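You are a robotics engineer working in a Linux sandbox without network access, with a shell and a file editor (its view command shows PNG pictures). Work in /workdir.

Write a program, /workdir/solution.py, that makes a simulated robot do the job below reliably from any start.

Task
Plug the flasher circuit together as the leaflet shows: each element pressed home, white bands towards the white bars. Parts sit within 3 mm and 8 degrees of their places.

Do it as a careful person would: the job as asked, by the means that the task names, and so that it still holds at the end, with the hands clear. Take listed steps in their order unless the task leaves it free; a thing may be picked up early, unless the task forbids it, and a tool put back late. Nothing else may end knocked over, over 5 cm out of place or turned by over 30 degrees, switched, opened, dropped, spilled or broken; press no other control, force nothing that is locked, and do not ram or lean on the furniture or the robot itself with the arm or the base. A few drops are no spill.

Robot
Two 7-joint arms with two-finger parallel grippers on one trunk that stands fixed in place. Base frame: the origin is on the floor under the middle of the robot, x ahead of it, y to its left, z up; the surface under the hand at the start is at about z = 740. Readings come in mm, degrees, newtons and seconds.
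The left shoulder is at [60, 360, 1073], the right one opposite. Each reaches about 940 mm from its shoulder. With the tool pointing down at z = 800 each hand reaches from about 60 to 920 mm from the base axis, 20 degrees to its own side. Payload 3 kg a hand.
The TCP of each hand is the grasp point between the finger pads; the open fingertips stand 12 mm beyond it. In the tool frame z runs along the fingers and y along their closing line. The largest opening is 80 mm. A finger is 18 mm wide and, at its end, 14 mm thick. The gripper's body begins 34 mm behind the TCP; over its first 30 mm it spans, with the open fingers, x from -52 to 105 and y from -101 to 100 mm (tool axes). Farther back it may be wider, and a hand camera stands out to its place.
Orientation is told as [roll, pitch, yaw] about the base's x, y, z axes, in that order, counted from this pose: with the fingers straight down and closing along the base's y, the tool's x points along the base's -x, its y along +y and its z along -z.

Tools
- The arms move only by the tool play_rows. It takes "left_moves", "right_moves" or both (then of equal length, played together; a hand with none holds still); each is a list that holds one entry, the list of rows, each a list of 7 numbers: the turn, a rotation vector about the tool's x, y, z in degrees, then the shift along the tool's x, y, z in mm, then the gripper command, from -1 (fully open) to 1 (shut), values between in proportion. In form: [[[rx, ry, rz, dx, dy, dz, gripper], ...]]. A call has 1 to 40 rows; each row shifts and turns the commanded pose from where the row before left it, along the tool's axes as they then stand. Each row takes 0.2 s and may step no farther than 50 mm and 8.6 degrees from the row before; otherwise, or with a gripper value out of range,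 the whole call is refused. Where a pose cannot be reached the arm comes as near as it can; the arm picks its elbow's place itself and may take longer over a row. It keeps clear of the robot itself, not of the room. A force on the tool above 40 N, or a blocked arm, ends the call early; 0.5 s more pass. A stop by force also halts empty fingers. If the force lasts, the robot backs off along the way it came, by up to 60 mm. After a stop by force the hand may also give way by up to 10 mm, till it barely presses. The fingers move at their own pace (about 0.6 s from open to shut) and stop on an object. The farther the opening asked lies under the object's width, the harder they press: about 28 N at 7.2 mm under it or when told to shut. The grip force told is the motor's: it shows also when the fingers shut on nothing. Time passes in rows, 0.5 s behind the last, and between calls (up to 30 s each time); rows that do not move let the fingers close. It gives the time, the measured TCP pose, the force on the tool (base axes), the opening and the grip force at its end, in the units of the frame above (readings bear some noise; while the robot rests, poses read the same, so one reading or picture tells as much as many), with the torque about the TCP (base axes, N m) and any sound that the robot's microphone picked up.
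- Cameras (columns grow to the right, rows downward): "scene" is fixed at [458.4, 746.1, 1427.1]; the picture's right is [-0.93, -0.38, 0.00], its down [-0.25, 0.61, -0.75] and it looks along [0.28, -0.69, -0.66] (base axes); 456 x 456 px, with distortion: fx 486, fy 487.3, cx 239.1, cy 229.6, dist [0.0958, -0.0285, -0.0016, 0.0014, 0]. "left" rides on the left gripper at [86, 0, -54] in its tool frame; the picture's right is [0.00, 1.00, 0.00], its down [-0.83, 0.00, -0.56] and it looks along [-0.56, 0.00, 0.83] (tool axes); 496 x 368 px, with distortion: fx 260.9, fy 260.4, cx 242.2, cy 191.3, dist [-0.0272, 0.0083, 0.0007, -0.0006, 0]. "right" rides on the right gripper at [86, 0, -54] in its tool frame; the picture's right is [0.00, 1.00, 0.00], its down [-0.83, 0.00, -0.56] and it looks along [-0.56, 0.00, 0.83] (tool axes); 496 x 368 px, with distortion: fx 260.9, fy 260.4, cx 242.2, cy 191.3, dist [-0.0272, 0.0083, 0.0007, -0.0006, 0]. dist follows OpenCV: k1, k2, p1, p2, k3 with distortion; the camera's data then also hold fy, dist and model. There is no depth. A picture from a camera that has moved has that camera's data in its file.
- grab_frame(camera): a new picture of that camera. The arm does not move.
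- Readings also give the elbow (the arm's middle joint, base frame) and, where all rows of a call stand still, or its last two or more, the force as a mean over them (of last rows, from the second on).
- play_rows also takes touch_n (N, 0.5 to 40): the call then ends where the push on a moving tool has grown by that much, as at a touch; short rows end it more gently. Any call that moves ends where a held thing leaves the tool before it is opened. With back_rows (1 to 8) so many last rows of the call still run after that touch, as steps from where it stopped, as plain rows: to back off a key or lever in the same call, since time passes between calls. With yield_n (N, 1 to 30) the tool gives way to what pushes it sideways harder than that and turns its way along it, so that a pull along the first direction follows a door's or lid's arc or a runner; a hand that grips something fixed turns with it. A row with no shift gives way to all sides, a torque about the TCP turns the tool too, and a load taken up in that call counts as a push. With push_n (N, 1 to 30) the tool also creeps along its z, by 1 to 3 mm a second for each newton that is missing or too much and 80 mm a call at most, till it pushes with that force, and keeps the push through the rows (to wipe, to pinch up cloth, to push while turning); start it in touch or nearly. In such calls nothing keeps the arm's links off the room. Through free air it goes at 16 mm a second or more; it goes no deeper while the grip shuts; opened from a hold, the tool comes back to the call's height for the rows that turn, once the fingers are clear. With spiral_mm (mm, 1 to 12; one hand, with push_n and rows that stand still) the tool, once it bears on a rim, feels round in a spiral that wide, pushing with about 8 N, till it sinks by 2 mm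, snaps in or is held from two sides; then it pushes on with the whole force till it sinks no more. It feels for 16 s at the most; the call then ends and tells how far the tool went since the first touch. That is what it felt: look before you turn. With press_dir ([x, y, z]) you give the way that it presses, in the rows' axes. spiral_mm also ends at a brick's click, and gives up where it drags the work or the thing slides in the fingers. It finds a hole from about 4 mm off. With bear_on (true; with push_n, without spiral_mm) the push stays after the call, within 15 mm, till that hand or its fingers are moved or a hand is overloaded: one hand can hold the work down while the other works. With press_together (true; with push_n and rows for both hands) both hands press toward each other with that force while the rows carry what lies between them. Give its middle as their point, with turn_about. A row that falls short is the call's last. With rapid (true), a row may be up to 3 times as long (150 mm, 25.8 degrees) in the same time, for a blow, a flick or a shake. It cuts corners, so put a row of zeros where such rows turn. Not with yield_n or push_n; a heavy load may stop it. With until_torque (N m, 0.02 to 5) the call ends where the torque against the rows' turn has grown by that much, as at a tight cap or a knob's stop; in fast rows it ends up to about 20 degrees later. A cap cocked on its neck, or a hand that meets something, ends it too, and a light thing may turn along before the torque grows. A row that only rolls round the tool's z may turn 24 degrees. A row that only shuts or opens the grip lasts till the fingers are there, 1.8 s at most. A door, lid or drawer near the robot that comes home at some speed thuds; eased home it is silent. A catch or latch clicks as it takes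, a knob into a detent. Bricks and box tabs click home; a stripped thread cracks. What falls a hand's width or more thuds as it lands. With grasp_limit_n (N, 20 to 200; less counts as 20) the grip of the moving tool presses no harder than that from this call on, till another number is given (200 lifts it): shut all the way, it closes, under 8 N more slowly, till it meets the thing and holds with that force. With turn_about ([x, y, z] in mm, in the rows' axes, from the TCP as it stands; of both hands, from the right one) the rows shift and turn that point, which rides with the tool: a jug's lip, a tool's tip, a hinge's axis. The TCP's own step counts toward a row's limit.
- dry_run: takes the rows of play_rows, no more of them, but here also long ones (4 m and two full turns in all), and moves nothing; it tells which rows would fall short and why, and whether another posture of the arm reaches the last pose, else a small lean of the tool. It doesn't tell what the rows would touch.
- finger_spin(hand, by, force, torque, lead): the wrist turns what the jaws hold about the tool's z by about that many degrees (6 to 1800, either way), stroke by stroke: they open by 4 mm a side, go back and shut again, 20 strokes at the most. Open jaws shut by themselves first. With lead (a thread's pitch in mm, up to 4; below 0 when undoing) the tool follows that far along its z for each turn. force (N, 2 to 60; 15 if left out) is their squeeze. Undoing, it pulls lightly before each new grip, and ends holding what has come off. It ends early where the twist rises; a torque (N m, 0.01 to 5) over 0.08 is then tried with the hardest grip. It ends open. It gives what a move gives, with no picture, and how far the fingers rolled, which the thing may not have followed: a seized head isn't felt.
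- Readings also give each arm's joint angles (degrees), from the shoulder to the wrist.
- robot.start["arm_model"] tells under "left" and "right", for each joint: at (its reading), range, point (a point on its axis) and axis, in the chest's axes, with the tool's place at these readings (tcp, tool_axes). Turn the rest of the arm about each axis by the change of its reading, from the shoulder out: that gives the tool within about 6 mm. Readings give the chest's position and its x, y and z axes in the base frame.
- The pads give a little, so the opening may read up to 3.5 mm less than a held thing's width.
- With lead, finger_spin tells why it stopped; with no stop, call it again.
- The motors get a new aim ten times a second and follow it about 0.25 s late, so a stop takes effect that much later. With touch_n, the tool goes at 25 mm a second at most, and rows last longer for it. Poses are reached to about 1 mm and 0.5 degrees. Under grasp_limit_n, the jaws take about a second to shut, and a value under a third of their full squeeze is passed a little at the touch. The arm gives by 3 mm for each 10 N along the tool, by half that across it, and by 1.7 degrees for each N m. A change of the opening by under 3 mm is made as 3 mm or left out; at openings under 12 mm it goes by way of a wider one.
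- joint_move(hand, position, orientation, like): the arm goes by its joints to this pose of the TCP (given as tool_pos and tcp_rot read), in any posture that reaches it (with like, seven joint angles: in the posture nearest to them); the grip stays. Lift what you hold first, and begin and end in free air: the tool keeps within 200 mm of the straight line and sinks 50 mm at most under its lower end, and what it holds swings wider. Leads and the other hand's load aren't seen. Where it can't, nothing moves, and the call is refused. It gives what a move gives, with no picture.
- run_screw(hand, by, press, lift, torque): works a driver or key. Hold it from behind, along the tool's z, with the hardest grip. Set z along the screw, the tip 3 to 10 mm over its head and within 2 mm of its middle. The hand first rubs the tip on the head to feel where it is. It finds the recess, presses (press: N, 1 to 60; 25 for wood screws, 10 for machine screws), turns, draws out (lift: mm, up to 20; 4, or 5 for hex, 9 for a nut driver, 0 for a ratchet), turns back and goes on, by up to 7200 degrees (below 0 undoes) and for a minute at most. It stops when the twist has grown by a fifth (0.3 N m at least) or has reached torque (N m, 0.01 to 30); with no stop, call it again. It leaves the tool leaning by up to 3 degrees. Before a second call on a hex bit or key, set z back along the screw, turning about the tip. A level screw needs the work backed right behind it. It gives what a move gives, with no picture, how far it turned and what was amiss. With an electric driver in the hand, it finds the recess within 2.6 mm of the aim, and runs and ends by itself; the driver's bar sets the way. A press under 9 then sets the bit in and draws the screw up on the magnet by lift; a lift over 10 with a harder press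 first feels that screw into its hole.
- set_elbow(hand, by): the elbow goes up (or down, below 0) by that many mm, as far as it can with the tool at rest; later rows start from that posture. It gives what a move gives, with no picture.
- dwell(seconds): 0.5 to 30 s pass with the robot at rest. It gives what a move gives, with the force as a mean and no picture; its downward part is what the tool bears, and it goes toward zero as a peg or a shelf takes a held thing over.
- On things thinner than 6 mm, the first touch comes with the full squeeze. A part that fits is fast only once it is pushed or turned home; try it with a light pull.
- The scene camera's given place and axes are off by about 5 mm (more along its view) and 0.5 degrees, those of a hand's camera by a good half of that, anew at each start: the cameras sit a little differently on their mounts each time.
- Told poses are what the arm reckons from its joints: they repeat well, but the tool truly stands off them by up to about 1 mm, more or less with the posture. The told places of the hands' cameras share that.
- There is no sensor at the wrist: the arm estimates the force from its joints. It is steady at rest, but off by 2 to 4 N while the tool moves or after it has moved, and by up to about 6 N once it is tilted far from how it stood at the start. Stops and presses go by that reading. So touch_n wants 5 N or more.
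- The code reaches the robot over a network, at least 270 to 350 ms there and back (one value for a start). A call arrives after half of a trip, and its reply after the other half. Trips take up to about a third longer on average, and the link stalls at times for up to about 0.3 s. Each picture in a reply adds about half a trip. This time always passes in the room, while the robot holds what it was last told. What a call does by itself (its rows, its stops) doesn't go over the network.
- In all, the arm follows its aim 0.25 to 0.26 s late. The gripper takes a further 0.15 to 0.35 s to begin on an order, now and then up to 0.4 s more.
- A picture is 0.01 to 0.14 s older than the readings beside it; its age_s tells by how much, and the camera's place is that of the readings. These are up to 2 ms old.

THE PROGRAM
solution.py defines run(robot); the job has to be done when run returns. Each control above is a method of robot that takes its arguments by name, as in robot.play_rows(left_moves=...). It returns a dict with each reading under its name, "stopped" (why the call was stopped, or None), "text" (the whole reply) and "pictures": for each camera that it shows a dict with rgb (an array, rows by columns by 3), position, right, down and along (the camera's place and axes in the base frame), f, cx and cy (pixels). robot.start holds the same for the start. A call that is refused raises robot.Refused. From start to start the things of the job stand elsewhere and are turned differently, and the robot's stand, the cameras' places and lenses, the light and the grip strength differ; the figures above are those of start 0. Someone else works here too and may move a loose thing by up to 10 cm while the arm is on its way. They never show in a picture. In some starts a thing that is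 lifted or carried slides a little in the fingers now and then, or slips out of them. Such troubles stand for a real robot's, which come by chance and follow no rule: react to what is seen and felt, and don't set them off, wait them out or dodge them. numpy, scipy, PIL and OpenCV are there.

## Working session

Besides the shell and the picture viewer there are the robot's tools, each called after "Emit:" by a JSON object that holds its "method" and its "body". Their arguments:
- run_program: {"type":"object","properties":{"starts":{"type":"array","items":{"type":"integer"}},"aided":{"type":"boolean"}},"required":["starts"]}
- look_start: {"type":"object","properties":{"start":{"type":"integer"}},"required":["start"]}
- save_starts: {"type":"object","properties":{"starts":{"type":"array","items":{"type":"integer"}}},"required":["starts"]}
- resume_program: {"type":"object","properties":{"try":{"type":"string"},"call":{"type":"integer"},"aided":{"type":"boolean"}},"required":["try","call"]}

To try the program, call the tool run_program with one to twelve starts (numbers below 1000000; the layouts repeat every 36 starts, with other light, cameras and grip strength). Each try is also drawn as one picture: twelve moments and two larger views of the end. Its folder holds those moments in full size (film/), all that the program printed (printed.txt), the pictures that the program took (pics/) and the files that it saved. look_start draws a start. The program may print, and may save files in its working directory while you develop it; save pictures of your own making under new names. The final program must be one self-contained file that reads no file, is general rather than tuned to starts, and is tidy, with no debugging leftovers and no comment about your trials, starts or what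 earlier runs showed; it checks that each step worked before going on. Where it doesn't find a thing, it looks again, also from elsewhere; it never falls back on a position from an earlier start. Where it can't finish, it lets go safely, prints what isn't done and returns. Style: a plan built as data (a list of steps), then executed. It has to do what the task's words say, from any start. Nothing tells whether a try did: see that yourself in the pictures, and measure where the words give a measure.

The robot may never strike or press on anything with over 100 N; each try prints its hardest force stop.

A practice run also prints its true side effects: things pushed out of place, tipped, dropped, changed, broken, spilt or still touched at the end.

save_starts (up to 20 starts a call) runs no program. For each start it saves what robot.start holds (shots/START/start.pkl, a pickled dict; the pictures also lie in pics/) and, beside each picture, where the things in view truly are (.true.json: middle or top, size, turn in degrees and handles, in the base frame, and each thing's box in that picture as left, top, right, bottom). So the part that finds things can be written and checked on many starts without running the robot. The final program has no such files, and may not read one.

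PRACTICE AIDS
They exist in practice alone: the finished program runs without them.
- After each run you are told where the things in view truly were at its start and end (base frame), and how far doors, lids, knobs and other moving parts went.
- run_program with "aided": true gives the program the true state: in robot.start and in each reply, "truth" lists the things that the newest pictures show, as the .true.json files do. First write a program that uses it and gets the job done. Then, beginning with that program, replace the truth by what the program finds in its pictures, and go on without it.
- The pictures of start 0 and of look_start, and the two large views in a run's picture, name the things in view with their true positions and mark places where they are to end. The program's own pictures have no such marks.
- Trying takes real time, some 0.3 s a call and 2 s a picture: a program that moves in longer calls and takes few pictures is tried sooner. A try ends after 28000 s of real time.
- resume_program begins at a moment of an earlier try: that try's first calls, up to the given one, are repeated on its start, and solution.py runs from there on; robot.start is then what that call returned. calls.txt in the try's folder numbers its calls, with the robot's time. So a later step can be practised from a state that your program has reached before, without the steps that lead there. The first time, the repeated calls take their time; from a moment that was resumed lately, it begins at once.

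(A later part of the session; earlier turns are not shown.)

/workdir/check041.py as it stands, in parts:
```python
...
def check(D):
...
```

Emit:
{"method": "run_program", "body": {"starts": [189,190,209,213,180,184,206,215]}}

```text
start 189: the program ran to its end; ended at 2233 s after 882 calls; force stops 1, the hardest at 40 N; side effects: none; picture: runs/042_start189/film.png
truly, at the start (base frame, mm): supply block middle [622.0, 191.0, 764.0], turned -3.0 degrees; fuse element middle [626.0, -275.0, 766.0], turned 90.0 degrees; key element middle [507.0, 119.0, 755.0], turned -144.0 degrees; diode element middle [594.0, -423.0, 749.0], turned 0.0 degrees; small resistor element middle [514.0, 22.0, 755.0], turned 162.0 degrees; small resistor element middle [680.0, -242.0, 755.0], turned 93.0 degrees; large resistor element middle [779.0, 80.0, 755.0], turned 135.0 degrees; large resistor element middle [638.0, -321.0, 755.0], turned -89.0 degrees; red lamp element middle [458.0, -385.0, 749.0], turned -59.0 degrees; green lamp element middle [626.0, 125.0, 768.0], turned -90.0 degrees; capacitor element middle [715.0, 200.0, 768.0], turned 89.0 degrees; capacitor element middle [753.0, -244.0, 755.0], turned 85.0 degrees; transistor element middle [787.0, -400.0, 755.0], turned -83.0 degrees; transistor element middle [792.0, -163.0, 755.0], turned 84.0 degrees; link plug middle [682.0, 236.0, 752.0], turned -81.0 degrees; link plug middle [428.0, -214.0, 746.0], turned 137.0 degrees
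truly, at the end (base frame, mm): supply block middle [629.0, 40.0, 774.0], turned -88.0 degrees; fuse element middle [691.0, 43.0, 775.0], turned -88.0 degrees; key element middle [723.0, 2.0, 776.0], turned 92.0 degrees; diode element middle [567.0, -4.0, 775.0], turned -88.0 degrees; small resistor element middle [700.0, -184.0, 775.0], turned 92.0 degrees; small resistor element middle [695.0, -44.0, 775.0], turned 93.0 degrees; large resistor element middle [698.0, -137.0, 775.0], turned 92.0 degrees; large resistor element middle [696.0, -91.0, 775.0], turned 92.0 degrees; red lamp element middle [649.0, -46.0, 778.0], turned -87.0 degrees; green lamp element middle [654.0, -186.0, 778.0], turned -88.0 degrees; capacitor element middle [626.0, -82.0, 777.0], turned -88.0 degrees; capacitor element middle [629.0, -152.0, 777.0], turned 92.0 degrees; transistor element middle [593.0, -48.0, 776.0], turned -88.0 degrees; transistor element middle [598.0, -188.0, 776.0], turned -87.0 degrees; link plug middle [729.0, -113.0, 773.0], turned -88.0 degrees; link plug middle [571.0, -119.0, 773.0], turned -87.0 degrees
  capacitor: slide it off its rail
  supply, left hand: pick, pass, lay
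  link, left hand: pick, lay
  link, left hand: pick, pass, plug
  link, right hand: pick, pass, plug
  yellow resistor, right hand: pick, pass, plug
  yellow resistor, left hand: pick, lay
  yellow resistor, left hand: pick, pass, plug
  orange resistor, right hand: pick, pass, plug
  orange resistor, left hand: pick, lay
  orange resistor, left hand: pick, pass, plug
  capacitor, left hand: pick, pass, plug
  capacitor, right hand: pick, lay
  capacitor, right hand: pick, pass, plug
  transistor, right hand: pick, lay
  transistor, right hand: pick, pass, plug
  transistor, left hand: pick, pass, plug
  transistor, right hand: pick, lay
  transistor, left hand: pick, pass, plug
  red lamp, right hand: pick, pass, plug
  green lamp, right hand: pick, plug
  key, left hand: pick, lay
  key, left hand: pick, pass, plug
  fuse, right hand: pick, plug
  supply, right hand: pick, pass, plug
  diode, right hand: pick, pass, plug
All elements are pressed home.

start 190: the program ran to its end; ended at 2083 s after 853 calls; force stops 1, the hardest at 40 N; side effects: none; picture: runs/042_start190/film.png
truly, at the start (base frame, mm): supply block middle [702.0, 213.0, 760.0], turned -65.0 degrees; fuse element middle [708.0, -225.0, 766.0], turned -179.0 degrees; key element middle [522.0, -56.0, 755.0], turned -79.0 degrees; diode element middle [652.0, -272.0, 755.0], turned 6.0 degrees; small resistor element middle [480.0, 271.0, 752.0], turned -180.0 degrees; small resistor element middle [789.0, -147.0, 755.0], turned -146.0 degrees; large resistor element middle [793.0, 170.0, 765.0], turned -133.0 degrees; large resistor element middle [738.0, -360.0, 755.0], turned -107.0 degrees; red lamp element middle [583.0, -189.0, 755.0], turned -139.0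 degrees; green lamp element middle [698.0, 147.0, 755.0], turned -5.0 degrees; capacitor element middle [598.0, 214.0, 755.0], turned 12.0 degrees; capacitor element middle [768.0, -225.0, 767.0], turned 0.0 degrees; transistor element middle [832.0, -348.0, 753.0], turned 0.0 degrees; transistor element middle [788.0, 117.0, 755.0], turned -99.0 degrees; link plug middle [806.0, 302.0, 752.0], turned -64.0 degrees; link plug middle [472.0, -155.0, 746.0], turned 179.0 degrees
truly, at the end (base frame, mm): supply block middle [637.0, 82.0, 774.0], turned -93.0 degrees; fuse element middle [699.0, 79.0, 775.0], turned 87.0 degrees; key element middle [727.0, 35.0, 776.0], turned 87.0 degrees; diode element middle [571.0, 43.0, 775.0], turned -93.0 degrees; small resistor element middle [687.0, -148.0, 775.0], turned -93.0 degrees; small resistor element middle [694.0, -8.0, 775.0], turned -93.0 degrees; large resistor element middle [692.0, -55.0, 775.0], turned 87.0 degrees; large resistor element middle [690.0, -101.0, 775.0], turned -93.0 degrees; red lamp element middle [648.0, -6.0, 778.0], turned -93.0 degrees; green lamp element middle [642.0, -146.0, 778.0], turned -92.0 degrees; capacitor element middle [619.0, -110.0, 777.0], turned 87.0 degrees; capacitor element middle [623.0, -40.0, 777.0], turned 87.0 degrees; transistor element middle [586.0, -143.0, 776.0], turned -93.0 degrees; transistor element middle [592.0, -3.0, 776.0], turned -93.0 degrees; link plug middle [723.0, -80.0, 773.0], turned -93.0 degrees; link plug middle [565.0, -72.0, 773.0], turned -92.0 degrees
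  fuse: slide it off its rail
  red lamp, right hand: pick, lay
  diode, right hand: pick, lay
  link, left hand: pick, lay
  link, left hand: pick, pass, plug
  link, right hand: pick, lay
  link, left hand: pick, pass, plug
  yellow resistor, right hand: pick, pass, plug
  yellow resistor, left hand: pick, pass, plug
  orange resistor, left hand: pick, plug
  orange resistor, right hand: pick, lay
  orange resistor, right hand: pick, pass, plug
  capacitor, right hand: pick, plug
  capacitor, left hand: pick, pass, plug
  transistor, left hand: pick, lay
  transistor, right hand: pick, pass, plug
  transistor, right hand: pick, lay
  transistor, left hand: pick, pass, plug
  red lamp, right hand: pick, pass, plug
  green lamp, left hand: pick, lay
  green lamp, right hand: pick, pass, plug
  key, right hand: pick, lay
  key, right hand: pick, pass, plug
  fuse, left hand: pick, pass, plug
  supply, left hand: pick, lay
  supply, right hand: pick, pass, plug
  diode, right hand: pick, pass, plug
All elements are pressed home.

start 209: the program ran to its end; ended at 2408 s after 921 calls; force stops 0; side effects: none; picture: runs/042_start209/film.png
truly, at the start (base frame, mm): supply block middle [887.0, 283.0, 759.0], turned -107.0 degrees; fuse element middle [676.0, -175.0, 766.0], turned 90.0 degrees; key element middle [551.0, 252.0, 755.0], turned 34.0 degrees; diode element middle [831.0, -295.0, 755.0], turned -100.0 degrees; small resistor element middle [464.0, 10.0, 749.0], turned -25.0 degrees; small resistor element middle [781.0, -175.0, 765.0], turned -1.0 degrees; large resistor element middle [835.0, 182.0, 755.0], turned 97.0 degrees; large resistor element middle [740.0, -305.0, 755.0], turned -95.0 degrees; red lamp element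 middle [487.0, -233.0, 749.0], turned 13.0 degrees; green lamp element middle [676.0, 225.0, 768.0], turned -90.0 degrees; capacitor element middle [674.0, 266.0, 755.0], turned -150.0 degrees; capacitor element middle [833.0, 73.0, 755.0], turned -89.0 degrees; transistor element middle [690.0, -318.0, 754.0], turned -90.0 degrees; transistor element middle [794.0, 255.0, 755.0], turned -100.0 degrees; link plug middle [853.0, 338.0, 752.0], turned -7.0 degrees; link plug middle [543.0, -21.0, 750.0], turned 23.0 degrees
truly, at the end (base frame, mm): supply block middle [686.0, 133.0, 774.0], turned -92.0 degrees; fuse element middle [748.0, 130.0, 775.0], turned -93.0 degrees; key element middle [776.0, 86.0, 776.0], turned 87.0 degrees; diode element middle [620.0, 93.0, 775.0], turned -93.0 degrees; small resistor element middle [738.0, -97.0, 775.0], turned 87.0 degrees; small resistor element middle [744.0, 43.0, 775.0], turned 88.0 degrees; large resistor element middle [740.0, -50.0, 775.0], turned -92.0 degrees; large resistor element middle [742.0, -4.0, 775.0], turned -93.0 degrees; red lamp element middle [698.0, 45.0, 778.0], turned -93.0 degrees; green lamp element middle [692.0, -95.0, 778.0], turned -92.0 degrees; capacitor element middle [669.0, -59.0, 777.0], turned -92.0 degrees; capacitor element middle [673.0, 11.0, 777.0], turned -92.0 degrees; transistor element middle [636.0, -92.0, 776.0], turned -93.0 degrees; transistor element middle [642.0, 47.0, 776.0], turned -92.0 degrees; link plug middle [615.0, -21.0, 773.0], turned -93.0 degrees; link plug middle [773.0, -29.0, 773.0], turned 87.0 degrees
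  yellow resistor: slide it off its rail
  fuse, right hand: pick, pass, lay
  link, left hand: pick, lay
  link, left hand: pick, pass, plug
  link, left hand: pick, lay
  link, right hand: pick, pass, plug
  yellow resistor, right hand: pick, pass, plug
  yellow resistor, left hand: pick, pass, plug
  orange resistor, right hand: pick, lay
  orange resistor, left hand: pick, pass, plug
  orange resistor, left hand: pick, lay
  orange resistor, left hand: pick, pass, plug
  capacitor, left hand: pick, lay
  capacitor, right hand: pick, pass, plug
  capacitor, left hand: pick, lay
  capacitor, right hand: pick, pass, plug
  transistor, left hand: pick, pass, plug
  transistor, right hand: pick, lay
  transistor, left hand: pick, pass, plug
  red lamp, left hand: pick, pass, plug
  green lamp, left hand: pick, plug
  key, left hand: pick, pass, plug
  fuse, right hand: pick, pass, plug
  supply, left hand: pick, pass, plug
  diode, right hand: pick, lay
  diode, left hand: pick, pass, plug
All elements are pressed home.

start 213: the program ran to its end; ended at 1481 s after 640 calls; force stops 0; side effects: none; picture: runs/042_start213/film.png
truly, at the start (base frame, mm): supply block middle [838.0, 314.0, 760.0], turned -129.0 degrees; fuse element middle [636.0, -97.0, 755.0], turned 179.0 degrees; key element middle [460.0, 274.0, 749.0], turned -130.0 degrees; diode element middle [762.0, -258.0, 755.0], turned 169.0 degrees; small resistor element middle [463.0, 76.0, 749.0], turned -20.0 degrees; small resistor element middle [744.0, -125.0, 765.0], turned -90.0 degrees; large resistor element middle [776.0, 240.0, 755.0], turned -95.0 degrees; large resistor element middle [692.0, -238.0, 755.0], turned 158.0 degrees; red lamp element middle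 [625.0, -169.0, 755.0], turned -153.0 degrees; green lamp element middle [694.0, 275.0, 768.0], turned -89.0 degrees; capacitor element middle [670.0, 384.0, 755.0], turned 20.0 degrees; capacitor element middle [837.0, -90.0, 755.0], turned -45.0 degrees; transistor element middle [838.0, -163.0, 755.0], turned 46.0 degrees; transistor element middle [818.0, 275.0, 766.0], turned -90.0 degrees; link plug middle [738.0, 383.0, 752.0], turned -77.0 degrees; link plug middle [496.0, -188.0, 746.0], turned -30.0 degrees
truly, at the end (base frame, mm): supply block middle [684.0, 187.0, 774.0], turned -89.0 degrees; fuse element middle [746.0, 187.0, 775.0], turned -90.0 degrees; key element middle [776.0, 145.0, 776.0], turned -90.0 degrees; diode element middle [620.0, 145.0, 775.0], turned -90.0 degrees; small resistor element middle [746.0, -40.0, 775.0], turned -90.0 degrees; small resistor element middle [746.0, 100.0, 775.0], turned 90.0 degrees; large resistor element middle [746.0, 53.0, 775.0], turned 90.0 degrees; large resistor element middle [746.0, 7.0, 775.0], turned -91.0 degrees; red lamp element middle [700.0, 100.0, 778.0], turned -90.0 degrees; green lamp element middle [700.0, -40.0, 778.0], turned -90.0 degrees; capacitor element middle [676.0, 65.0, 777.0], turned 90.0 degrees; capacitor element middle [676.0, -5.0, 777.0], turned 90.0 degrees; transistor element middle [644.0, -40.0, 776.0], turned -90.0 degrees; transistor element middle [644.0, 100.0, 776.0], turned -90.0 degrees; link plug middle [620.0, 30.0, 773.0], turned 90.0 degrees; link plug middle [778.0, 30.0, 773.0], turned 90.0 degrees
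  link, right hand: pick, pass, plug
  link, left hand: pick, lay
  link, left hand: pick, pass, plug
  yellow resistor, right hand: pick, plug
  yellow resistor, left hand: pick, pass, plug
  orange resistor, left hand: pick, pass, plug
  orange resistor, right hand: pick, lay
  orange resistor, right hand: pick, pass, plug
  capacitor, left hand: pick, pass, plug
  capacitor, right hand: pick, lay
  capacitor, right hand: pick, pass, plug
  transistor, left hand: pick, plug
  transistor, right hand: pick, lay
  transistor, left hand: pick, pass, plug
  red lamp, right hand: pick, lay
  red lamp, right hand: pick, pass, plug
  green lamp, left hand: pick, plug
  key, right hand: pick, pass, plug
  fuse, right hand: pick, lay
  fuse, right hand: pick, pass, plug
  supply, left hand: pick, lay
  supply, right hand: pick, pass, plug
  diode, right hand: pick, lay
  the diode does not lie as expected
  diode, right hand: pick, lay
  diode, right hand: pick, pass, plug
All elements are pressed home.

start 180: the program ran to its end; ended at 1345 s after 611 calls; force stops 0; side effects: none; picture: runs/042_start180/film.png
truly, at the start (base frame, mm): supply block middle [854.0, 390.0, 760.0], turned -45.0 degrees; fuse element middle [837.0, -61.0, 755.0], turned -11.0 degrees; key element middle [533.0, 59.0, 752.0], turned 9.0 degrees; diode element middle [738.0, -227.0, 755.0], turned -3.0 degrees; small resistor element middle [578.0, 382.0, 755.0], turned -71.0 degrees; small resistor element middle [744.0, -125.0, 765.0], turned -90.0 degrees; large resistor element middle [834.0, 177.0, 755.0], turned 30.0 degrees; large resistor element middle [647.0, -246.0, 755.0], turned -32.0 degrees; red lamp element middle [499.0, -176.0, 749.0], turned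 92.0 degrees; green lamp element middle [676.0, 275.0, 768.0], turned -90.0 degrees; capacitor element middle [729.0, 385.0, 755.0], turned 73.0 degrees; capacitor element middle [818.0, -125.0, 767.0], turned 0.0 degrees; transistor element middle [790.0, -169.0, 755.0], turned 148.0 degrees; transistor element middle [837.0, 232.0, 755.0], turned -110.0 degrees; link plug middle [858.0, 112.0, 752.0], turned -49.0 degrees; link plug middle [595.0, -93.0, 752.0], turned 173.0 degrees
truly, at the end (base frame, mm): supply block middle [684.0, 187.0, 774.0], turned -90.0 degrees; fuse element middle [746.0, 187.0, 775.0], turned -90.0 degrees; key element middle [776.0, 146.0, 776.0], turned -89.0 degrees; diode element middle [620.0, 145.0, 775.0], turned -89.0 degrees; small resistor element middle [747.0, -40.0, 775.0], turned -89.0 degrees; small resistor element middle [747.0, 100.0, 775.0], turned 90.0 degrees; large resistor element middle [747.0, 53.0, 775.0], turned 91.0 degrees; large resistor element middle [747.0, 7.0, 775.0], turned -90.0 degrees; red lamp element middle [701.0, 100.0, 778.0], turned -90.0 degrees; green lamp element middle [701.0, -40.0, 778.0], turned -90.0 degrees; capacitor element middle [677.0, -5.0, 777.0], turned -90.0 degrees; capacitor element middle [677.0, 65.0, 777.0], turned 91.0 degrees; transistor element middle [645.0, 100.0, 776.0], turned -89.0 degrees; transistor element middle [645.0, -40.0, 776.0], turned -89.0 degrees; link plug middle [621.0, 30.0, 773.0], turned -89.0 degrees; link plug middle [779.0, 31.0, 773.0], turned -90.0 degrees
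  link, right hand: pick, pass, plug
  link, left hand: pick, lay
  link, left hand: pick, pass, plug
  yellow resistor, right hand: pick, plug
  yellow resistor, left hand: pick, pass, plug
  orange resistor, left hand: pick, lay
  orange resistor, right hand: pick, pass, plug
  orange resistor, right hand: pick, lay
  orange resistor, left hand: pick, pass, plug
  capacitor, right hand: pick, plug
  capacitor, left hand: pick, lay
  capacitor, left hand: pick, pass, plug
  transistor, right hand: pick, lay
  transistor, left hand: pick, pass, plug
  transistor, left hand: pick, lay
  transistor, left hand: pick, pass, plug
  red lamp, right hand: pick, pass, plug
  green lamp, left hand: pick, plug
  key, right hand: pick, pass, plug
  fuse, right hand: pick, lay
  fuse, right hand: pick, pass, plug
  supply, left hand: pick, lay
  supply, right hand: pick, pass, plug
  diode, right hand: pick, pass, plug
All elements are pressed home.

start 184: the program ran to its end; ended at 1402 s after 649 calls; force stops 0; side effects: none; picture: runs/042_start184/film.png
truly, at the start (base frame, mm): supply block middle [834.0, 263.0, 760.0], turned 154.0 degrees; fuse element middle [620.0, -140.0, 755.0], turned 98.0 degrees; key element middle [450.0, 213.0, 749.0], turned -52.0 degrees; diode element middle [714.0, -292.0, 755.0], turned -123.0 degrees; small resistor element middle [459.0, 309.0, 749.0], turned 103.0 degrees; small resistor element middle [792.0, -87.0, 755.0], turned 14.0 degrees; large resistor element middle [778.0, 192.0, 755.0], turned -127.0 degrees; large resistor element middle [676.0, -222.0, 755.0], turned 87.0 degrees; red lamp element middle [507.0, -205.0, 755.0], turned -179.0 degrees; green lamp element middle [630.0,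 189.0, 755.0], turned 56.0 degrees; capacitor element middle [589.0, 336.0, 755.0], turned -169.0 degrees; capacitor element middle [767.0, -139.0, 755.0], turned 158.0 degrees; transistor element middle [797.0, 7.0, 755.0], turned 138.0 degrees; transistor element middle [777.0, 82.0, 755.0], turned -39.0 degrees; link plug middle [646.0, 309.0, 763.0], turned -99.0 degrees; link plug middle [451.0, -50.0, 746.0], turned 173.0 degrees
truly, at the end (base frame, mm): supply block middle [636.0, 137.0, 774.0], turned -90.0 degrees; fuse element middle [698.0, 136.0, 775.0], turned 90.0 degrees; key element middle [727.0, 94.0, 776.0], turned 90.0 degrees; diode element middle [571.0, 95.0, 775.0], turned -90.0 degrees; small resistor element middle [697.0, 49.0, 775.0], turned -90.0 degrees; small resistor element middle [697.0, -91.0, 775.0], turned 90.0 degrees; large resistor element middle [697.0, -44.0, 775.0], turned 90.0 degrees; large resistor element middle [697.0, 2.0, 775.0], turned 90.0 degrees; red lamp element middle [651.0, 50.0, 778.0], turned -90.0 degrees; green lamp element middle [651.0, -90.0, 778.0], turned -90.0 degrees; capacitor element middle [627.0, 15.0, 777.0], turned -90.0 degrees; capacitor element middle [627.0, -55.0, 777.0], turned 90.0 degrees; transistor element middle [595.0, -90.0, 776.0], turned -90.0 degrees; transistor element middle [595.0, 50.0, 776.0], turned -90.0 degrees; link plug middle [729.0, -21.0, 773.0], turned -91.0 degrees; link plug middle [571.0, -20.0, 773.0], turned -91.0 degrees
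  link, left hand: pick, plug
  link, right hand: pick, pass, plug
  yellow resistor, left hand: pick, pass, plug
  yellow resistor, right hand: pick, lay
  yellow resistor, left hand: pick, pass, plug
  orange resistor, right hand: pick, pass, plug
  orange resistor, left hand: pick, lay
  orange resistor, right hand: pick, pass, plug
  capacitor, left hand: pick, pass, plug
  capacitor, right hand: pick, lay
  capacitor, left hand: pick, pass, plug
  transistor, left hand: pick, lay
  transistor, right hand: pick, pass, plug
  transistor, left hand: pick, lay
  transistor, left hand: pick, pass, plug
  red lamp, right hand: pick, pass, plug
  green lamp, left hand: pick, lay
  green lamp, left hand: pick, pass, plug
  key, left hand: pick, lay
  key, right hand: pick, pass, plug
  fuse, right hand: pick, pass, plug
  supply, left hand: pick, pass, plug
  diode, right hand: pick, lay
  diode, right hand: pick, pass, plug
All elements are pressed home.

start 206: the program ran to its end; ended at 1321 s after 611 calls; force stops 0; side effects: none; picture: runs/042_start206/film.png
truly, at the start (base frame, mm): supply block middle [763.0, 191.0, 764.0], turned 168.0 degrees; fuse element middle [626.0, -275.0, 766.0], turned 90.0 degrees; key element middle [521.0, -160.0, 755.0], turned 100.0 degrees; diode element middle [701.0, -393.0, 755.0], turned 56.0 degrees; small resistor element middle [421.0, 225.0, 749.0], turned -99.0 degrees; small resistor element middle [776.0, -285.0, 765.0], turned 179.0 degrees; large resistor element middle [784.0, 126.0, 765.0], turned -91.0 degrees; large resistor element middle [775.0, -341.0, 765.0], turned 165.0 degrees; red lamp element middle [436.0, -343.0, 749.0], turned 100.0 degrees; green lamp element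 middle [784.0, 84.0, 755.0], turned -120.0 degrees; capacitor element middle [643.0, 165.0, 755.0], turned -66.0 degrees; capacitor element middle [786.0, -124.0, 755.0], turned 23.0 degrees; transistor element middle [726.0, -315.0, 755.0], turned 129.0 degrees; transistor element middle [792.0, 6.0, 755.0], turned -119.0 degrees; link plug middle [669.0, 233.0, 752.0], turned 132.0 degrees; link plug middle [512.0, -340.0, 752.0], turned -122.0 degrees
truly, at the end (base frame, mm): supply block middle [636.0, 37.0, 774.0], turned -90.0 degrees; fuse element middle [698.0, 37.0, 775.0], turned -90.0 degrees; key element middle [728.0, -5.0, 776.0], turned 90.0 degrees; diode element middle [572.0, -5.0, 775.0], turned -90.0 degrees; small resistor element middle [698.0, -190.0, 775.0], turned -90.0 degrees; small resistor element middle [698.0, -50.0, 775.0], turned 90.0 degrees; large resistor element middle [698.0, -143.0, 775.0], turned -90.0 degrees; large resistor element middle [698.0, -97.0, 775.0], turned 90.0 degrees; red lamp element middle [652.0, -50.0, 778.0], turned -90.0 degrees; green lamp element middle [652.0, -190.0, 778.0], turned -90.0 degrees; capacitor element middle [628.0, -155.0, 777.0], turned 90.0 degrees; capacitor element middle [628.0, -85.0, 777.0], turned 90.0 degrees; transistor element middle [596.0, -50.0, 776.0], turned -90.0 degrees; transistor element middle [596.0, -190.0, 776.0], turned -90.0 degrees; link plug middle [572.0, -120.0, 773.0], turned 90.0 degrees; link plug middle [730.0, -120.0, 773.0], turned 90.0 degrees
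  link, right hand: pick, lay
  link, left hand: pick, pass, plug
  link, left hand: pick, lay
  link, left hand: pick, pass, plug
  yellow resistor, right hand: pick, plug
  yellow resistor, left hand: pick, pass, plug
  orange resistor, right hand: pick, plug
  orange resistor, left hand: pick, plug
  capacitor, right hand: pick, lay
  capacitor, left hand: pick, pass, plug
  capacitor, left hand: pick, lay
  capacitor, left hand: pick, pass, plug
  transistor, right hand: pick, lay
  transistor, right hand: pick, pass, plug
  transistor, left hand: pick, lay
  transistor, left hand: pick, pass, plug
  red lamp, right hand: pick, pass, plug
  green lamp, left hand: pick, lay
  green lamp, left hand: pick, pass, plug
  key, left hand: pick, pass, plug
  fuse, right hand: pick, plug
  supply, left hand: pick, plug
  diode, right hand: pick, lay
  diode, left hand: pick, pass, plug
All elements are pressed home.

start 215: the program ran to its end; ended at 1247 s after 602 calls; force stops 0; side effects: none; picture: runs/042_start215/film.png
truly, at the start (base frame, mm): supply block middle [768.0, 350.0, 764.0], turned -90.0 degrees; fuse element middle [626.0, -125.0, 766.0], turned 90.0 degrees; key element middle [504.0, 118.0, 755.0], turned 131.0 degrees; diode element middle [725.0, -169.0, 755.0], turned -8.0 degrees; small resistor element middle [517.0, 305.0, 755.0], turned 156.0 degrees; small resistor element middle [794.0, -46.0, 755.0], turned -46.0 degrees; large resistor element middle [673.0, 285.0, 765.0], turned -9.0 degrees; large resistor element middle [605.0, -189.0, 765.0], turned -11.0 degrees; red lamp element middle [518.0, 20.0, 755.0], turned -35.0 degrees; green lamp element middle [598.0, 244.0, 755.0], turned -101.0 degrees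; capacitor element middle [801.0, 305.0, 755.0], turned -4.0 degrees; capacitor element middle [768.0, -125.0, 767.0], turned 0.0 degrees; transistor element middle [771.0, -241.0, 755.0], turned -28.0 degrees; transistor element middle [785.0, 46.0, 755.0], turned 91.0 degrees; link plug middle [672.0, 320.0, 752.0], turned 103.0 degrees; link plug middle [540.0, -170.0, 752.0], turned -93.0 degrees
truly, at the end (base frame, mm): supply block middle [635.0, 187.0, 774.0], turned -90.0 degrees; fuse element middle [697.0, 187.0, 775.0], turned -90.0 degrees; key element middle [727.0, 145.0, 776.0], turned 90.0 degrees; diode element middle [571.0, 145.0, 775.0], turned -90.0 degrees; small resistor element middle [697.0, -40.0, 775.0], turned 90.0 degrees; small resistor element middle [697.0, 100.0, 775.0], turned 90.0 degrees; large resistor element middle [697.0, 53.0, 775.0], turned 90.0 degrees; large resistor element middle [697.0, 7.0, 775.0], turned 90.0 degrees; red lamp element middle [651.0, 100.0, 778.0], turned -90.0 degrees; green lamp element middle [651.0, -40.0, 778.0], turned -90.0 degrees; capacitor element middle [627.0, -5.0, 777.0], turned -90.0 degrees; capacitor element middle [627.0, 65.0, 777.0], turned 90.0 degrees; transistor element middle [595.0, -40.0, 776.0], turned -90.0 degrees; transistor element middle [595.0, 100.0, 776.0], turned -89.0 degrees; link plug middle [571.0, 30.0, 773.0], turned -90.0 degrees; link plug middle [729.0, 30.0, 773.0], turned 90.0 degrees
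  link, right hand: pick, lay
  link, right hand: pick, pass, plug
  link, left hand: pick, lay
  link, left hand: pick, pass, plug
  yellow resistor, right hand: pick, lay
  yellow resistor, left hand: pick, pass, plug
  yellow resistor, left hand: pick, lay
  yellow resistor, right hand: pick, pass, plug
  the yellow resistor is not in the fingers
  yellow resistor, left hand: pick, lay
  yellow resistor, left hand: pick, pass, plug
  orange resistor, left hand: pick, plug
  orange resistor, right hand: pick, plug
  capacitor, right hand: pick, plug
  capacitor, left hand: pick, pass, plug
  transistor, left hand: pick, lay
  transistor, right hand: pick, pass, plug
  transistor, right hand: pick, lay
  transistor, right hand: pick, pass, plug
  red lamp, right hand: pick, pass, plug
  green lamp, left hand: pick, pass, plug
  key, right hand: pick, pass, plug
  fuse, left hand: pick, plug
  supply, left hand: pick, plug
  diode, right hand: pick, pass, plug
All elements are pressed home.
```

```bash
cd /workdir; cat > check042.py <<'E'
from check041 import check
check({
189:"629 40 774 -88;691 43 775 -88;723 2 776 92;567 -4 775 -88;700 -184 775 92;695 -44 775 93;698 -137 775 92;696 -91 775 92;649 -46 778 -87;654 -186 778 -88;626 -82 777 -88;629 -152 777 92;593 -48 776 -88;598 -188 776 -87;729 -113 773 -88;571 -119 773 -87",
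190:"637 82 774 -93;699 79 775 87;727 35 776 87;571 43 775 -93;687 -148 775 -93;694 -8 775 -93;692 -55 775 87;690 -101 775 -93;648 -6 778 -93;642 -146 778 -92;619 -110 777 87;623 -40 777 87;586 -143 776 -93;592 -3 776 -93;723 -80 773 -93;565 -72 773 -92",
209:"686 133 774 -92;748 130 775 -93;776 86 776 87;620 93 775 -93;738 -97 775 87;744 43 775 88;740 -50 775 -92;742 -4 775 -93;698 45 778 -93;692 -95 778 -92;669 -59 777 -92;673 11 777 -92;636 -92 776 -93;642 47 776 -92;615 -21 773 -93;773 -29 773 87",
213:"684 187 774 -89;746 187 775 -90;776 145 776 -90;620 145 775 -90;746 -40 775 -90;746 100 775 90;746 53 775 90;746 7 775 -91;700 100 778 -90;700 -40 778 -90;676 65 777 90;676 -5 777 90;644 -40 776 -90;644 100 776 -90;620 30 773 90;778 30 773 90",
180:"684 187 774 -90;746 187 775 -90;776 146 776 -89;620 145 775 -89;747 -40 775 -89;747 100 775 90;747 53 775 91;747 7 775 -90;701 100 778 -90;701 -40 778 -90;677 -5 777 -90;677 65 777 91;645 100 776 -89;645 -40 776 -89;621 30 773 -89;779 31 773 -90",
184:"636 137 774 -90;698 136 775 90;727 94 776 90;571 95 775 -90;697 49 775 -90;697 -91 775 90;697 -44 775 90;697 2 775 90;651 50 778 -90;651 -90 778 -90;627 15 777 -90;627 -55 777 90;595 -90 776 -90;595 50 776 -90;729 -21 773 -91;571 -20 773 -91",
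206:"636 37 774 -90;698 37 775 -90;728 -5 776 90;572 -5 775 -90;698 -190 775 -90;698 -50 775 90;698 -143 775 -90;698 -97 775 90;652 -50 778 -90;652 -190 778 -90;628 -155 777 90;628 -85 777 90;596 -50 776 -90;596 -190 776 -90;572 -120 773 90;730 -120 773 90",
215:"635 187 774 -90;697 187 775 -90;727 145 776 90;571 145 775 -90;697 -40 775 90;697 100 775 90;697 53 775 90;697 7 775 90;651 100 778 -90;651 -40 778 -90;627 -5 777 -90;627 65 777 90;595 -40 776 -90;595 100 776 -89;571 30 773 -90;729 30 773 90",
})
E
python check042.py; cmp solution.py runs/042_start215/solution.py && echo "solution.py is the one that ran"; grep -n "pickle\|open(\|/workdir\|truth\|imwrite" solution.py
for d in runs/041_* runs/042_*; do echo "$d drops: $(grep -c 'not in the fingers\|left the tool' $d/printed.txt) thud: $(grep -ci thud $d/calls.txt)"; done
```

```text
189 board (647.6-71j) 2.2 worst xy 0.5 z 0.0 turn 0.8 bands ok True
190 board (645.2-30.8j) -2.8 worst xy 0.6 z 0.0 turn 0.8 bands ok True
209 board (695+20j) -2.6 worst xy 0.5 z 0.0 turn 0.6 bands ok True
213 board (698+75j) 0.0 worst xy 0.0 z 0.0 turn 1.0 bands ok True
180 board (698.7+75.1j) 0.2 worst xy 0.7 z 0.0 turn 0.8 bands ok True
184 board (649.2+24.6j) -0.3 worst xy 0.5 z 0.0 turn 0.7 bands ok True
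206 board (650-75j) 0.0 worst xy 0.0 z 0.0 turn 0.0 bands ok True
215 board (649+75j) 0.0 worst xy 0.0 z 0.0 turn 1.0 bands ok True
solution.py is the one that ran
runs/041_start181 drops: 1 thud: 0
runs/041_start187 drops: 0 thud: 0
runs/041_start191 drops: 2 thud: 0
runs/041_start192 drops: 0 thud: 0
runs/041_start193 drops: 2 thud: 0
runs/041_start198 drops: 0 thud: 0
runs/041_start200 drops: 1 thud: 0
runs/041_start201 drops: 0 thud: 0
runs/041_start202 drops: 0 thud: 0
runs/041_start203 drops: 1 thud: 0
runs/041_start211 drops: 2 thud: 0
runs/041_start214 drops: 0 thud: 0
runs/042_start180 drops: 0 thud: 0
runs/042_start184 drops: 0 thud: 0
runs/042_start189 drops: 0 thud: 0
runs/042_start190 drops: 0 thud: 0
runs/042_start206 drops: 0 thud: 0
runs/042_start209 drops: 0 thud: 0
runs/042_start213 drops: 0 thud: 0
runs/042_start215 drops: 1 thud: 0
```

View /workdir/runs/042_start190/film.png

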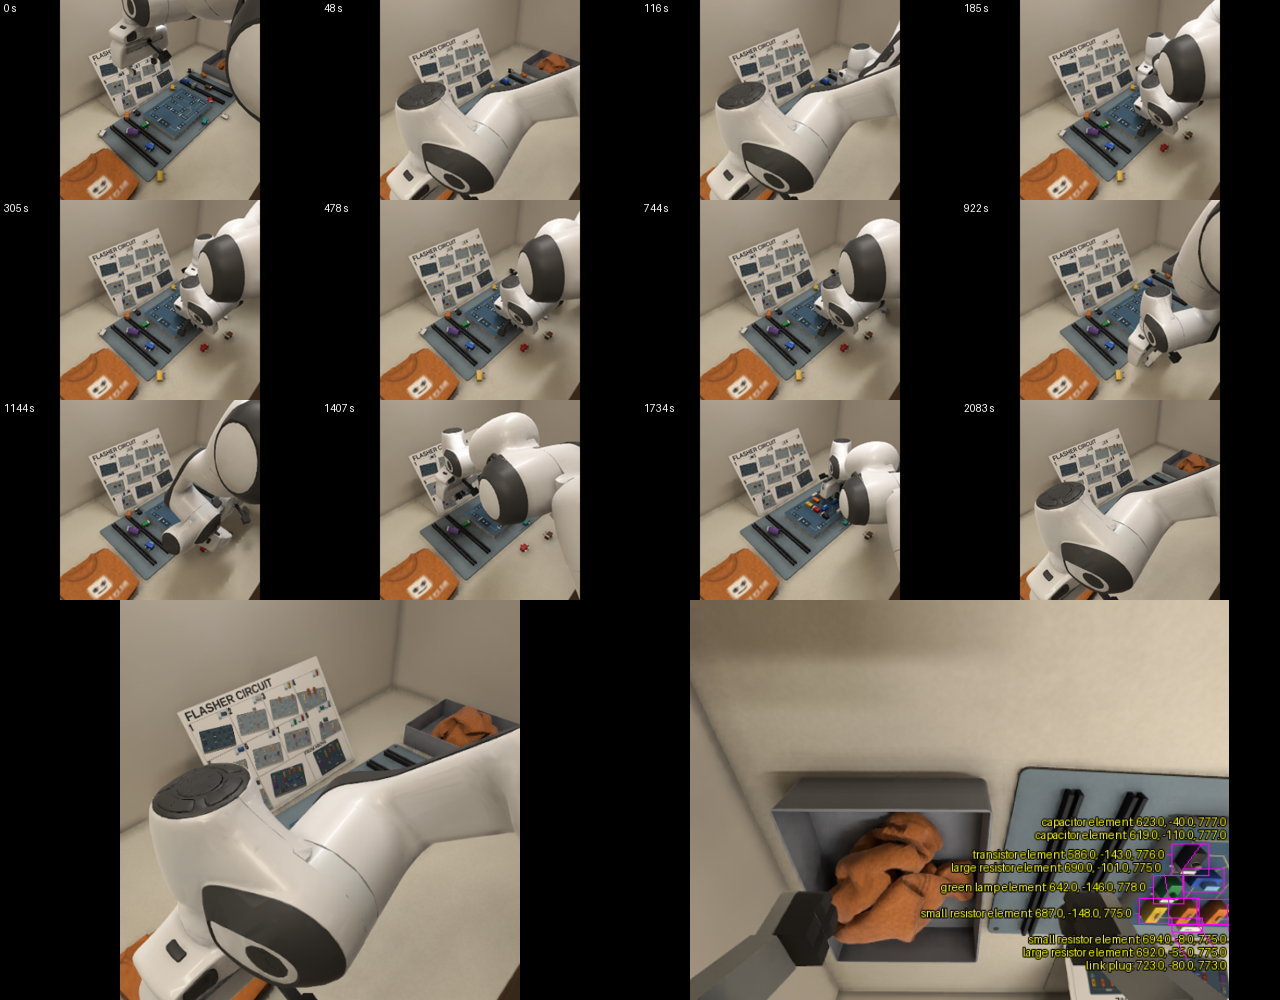

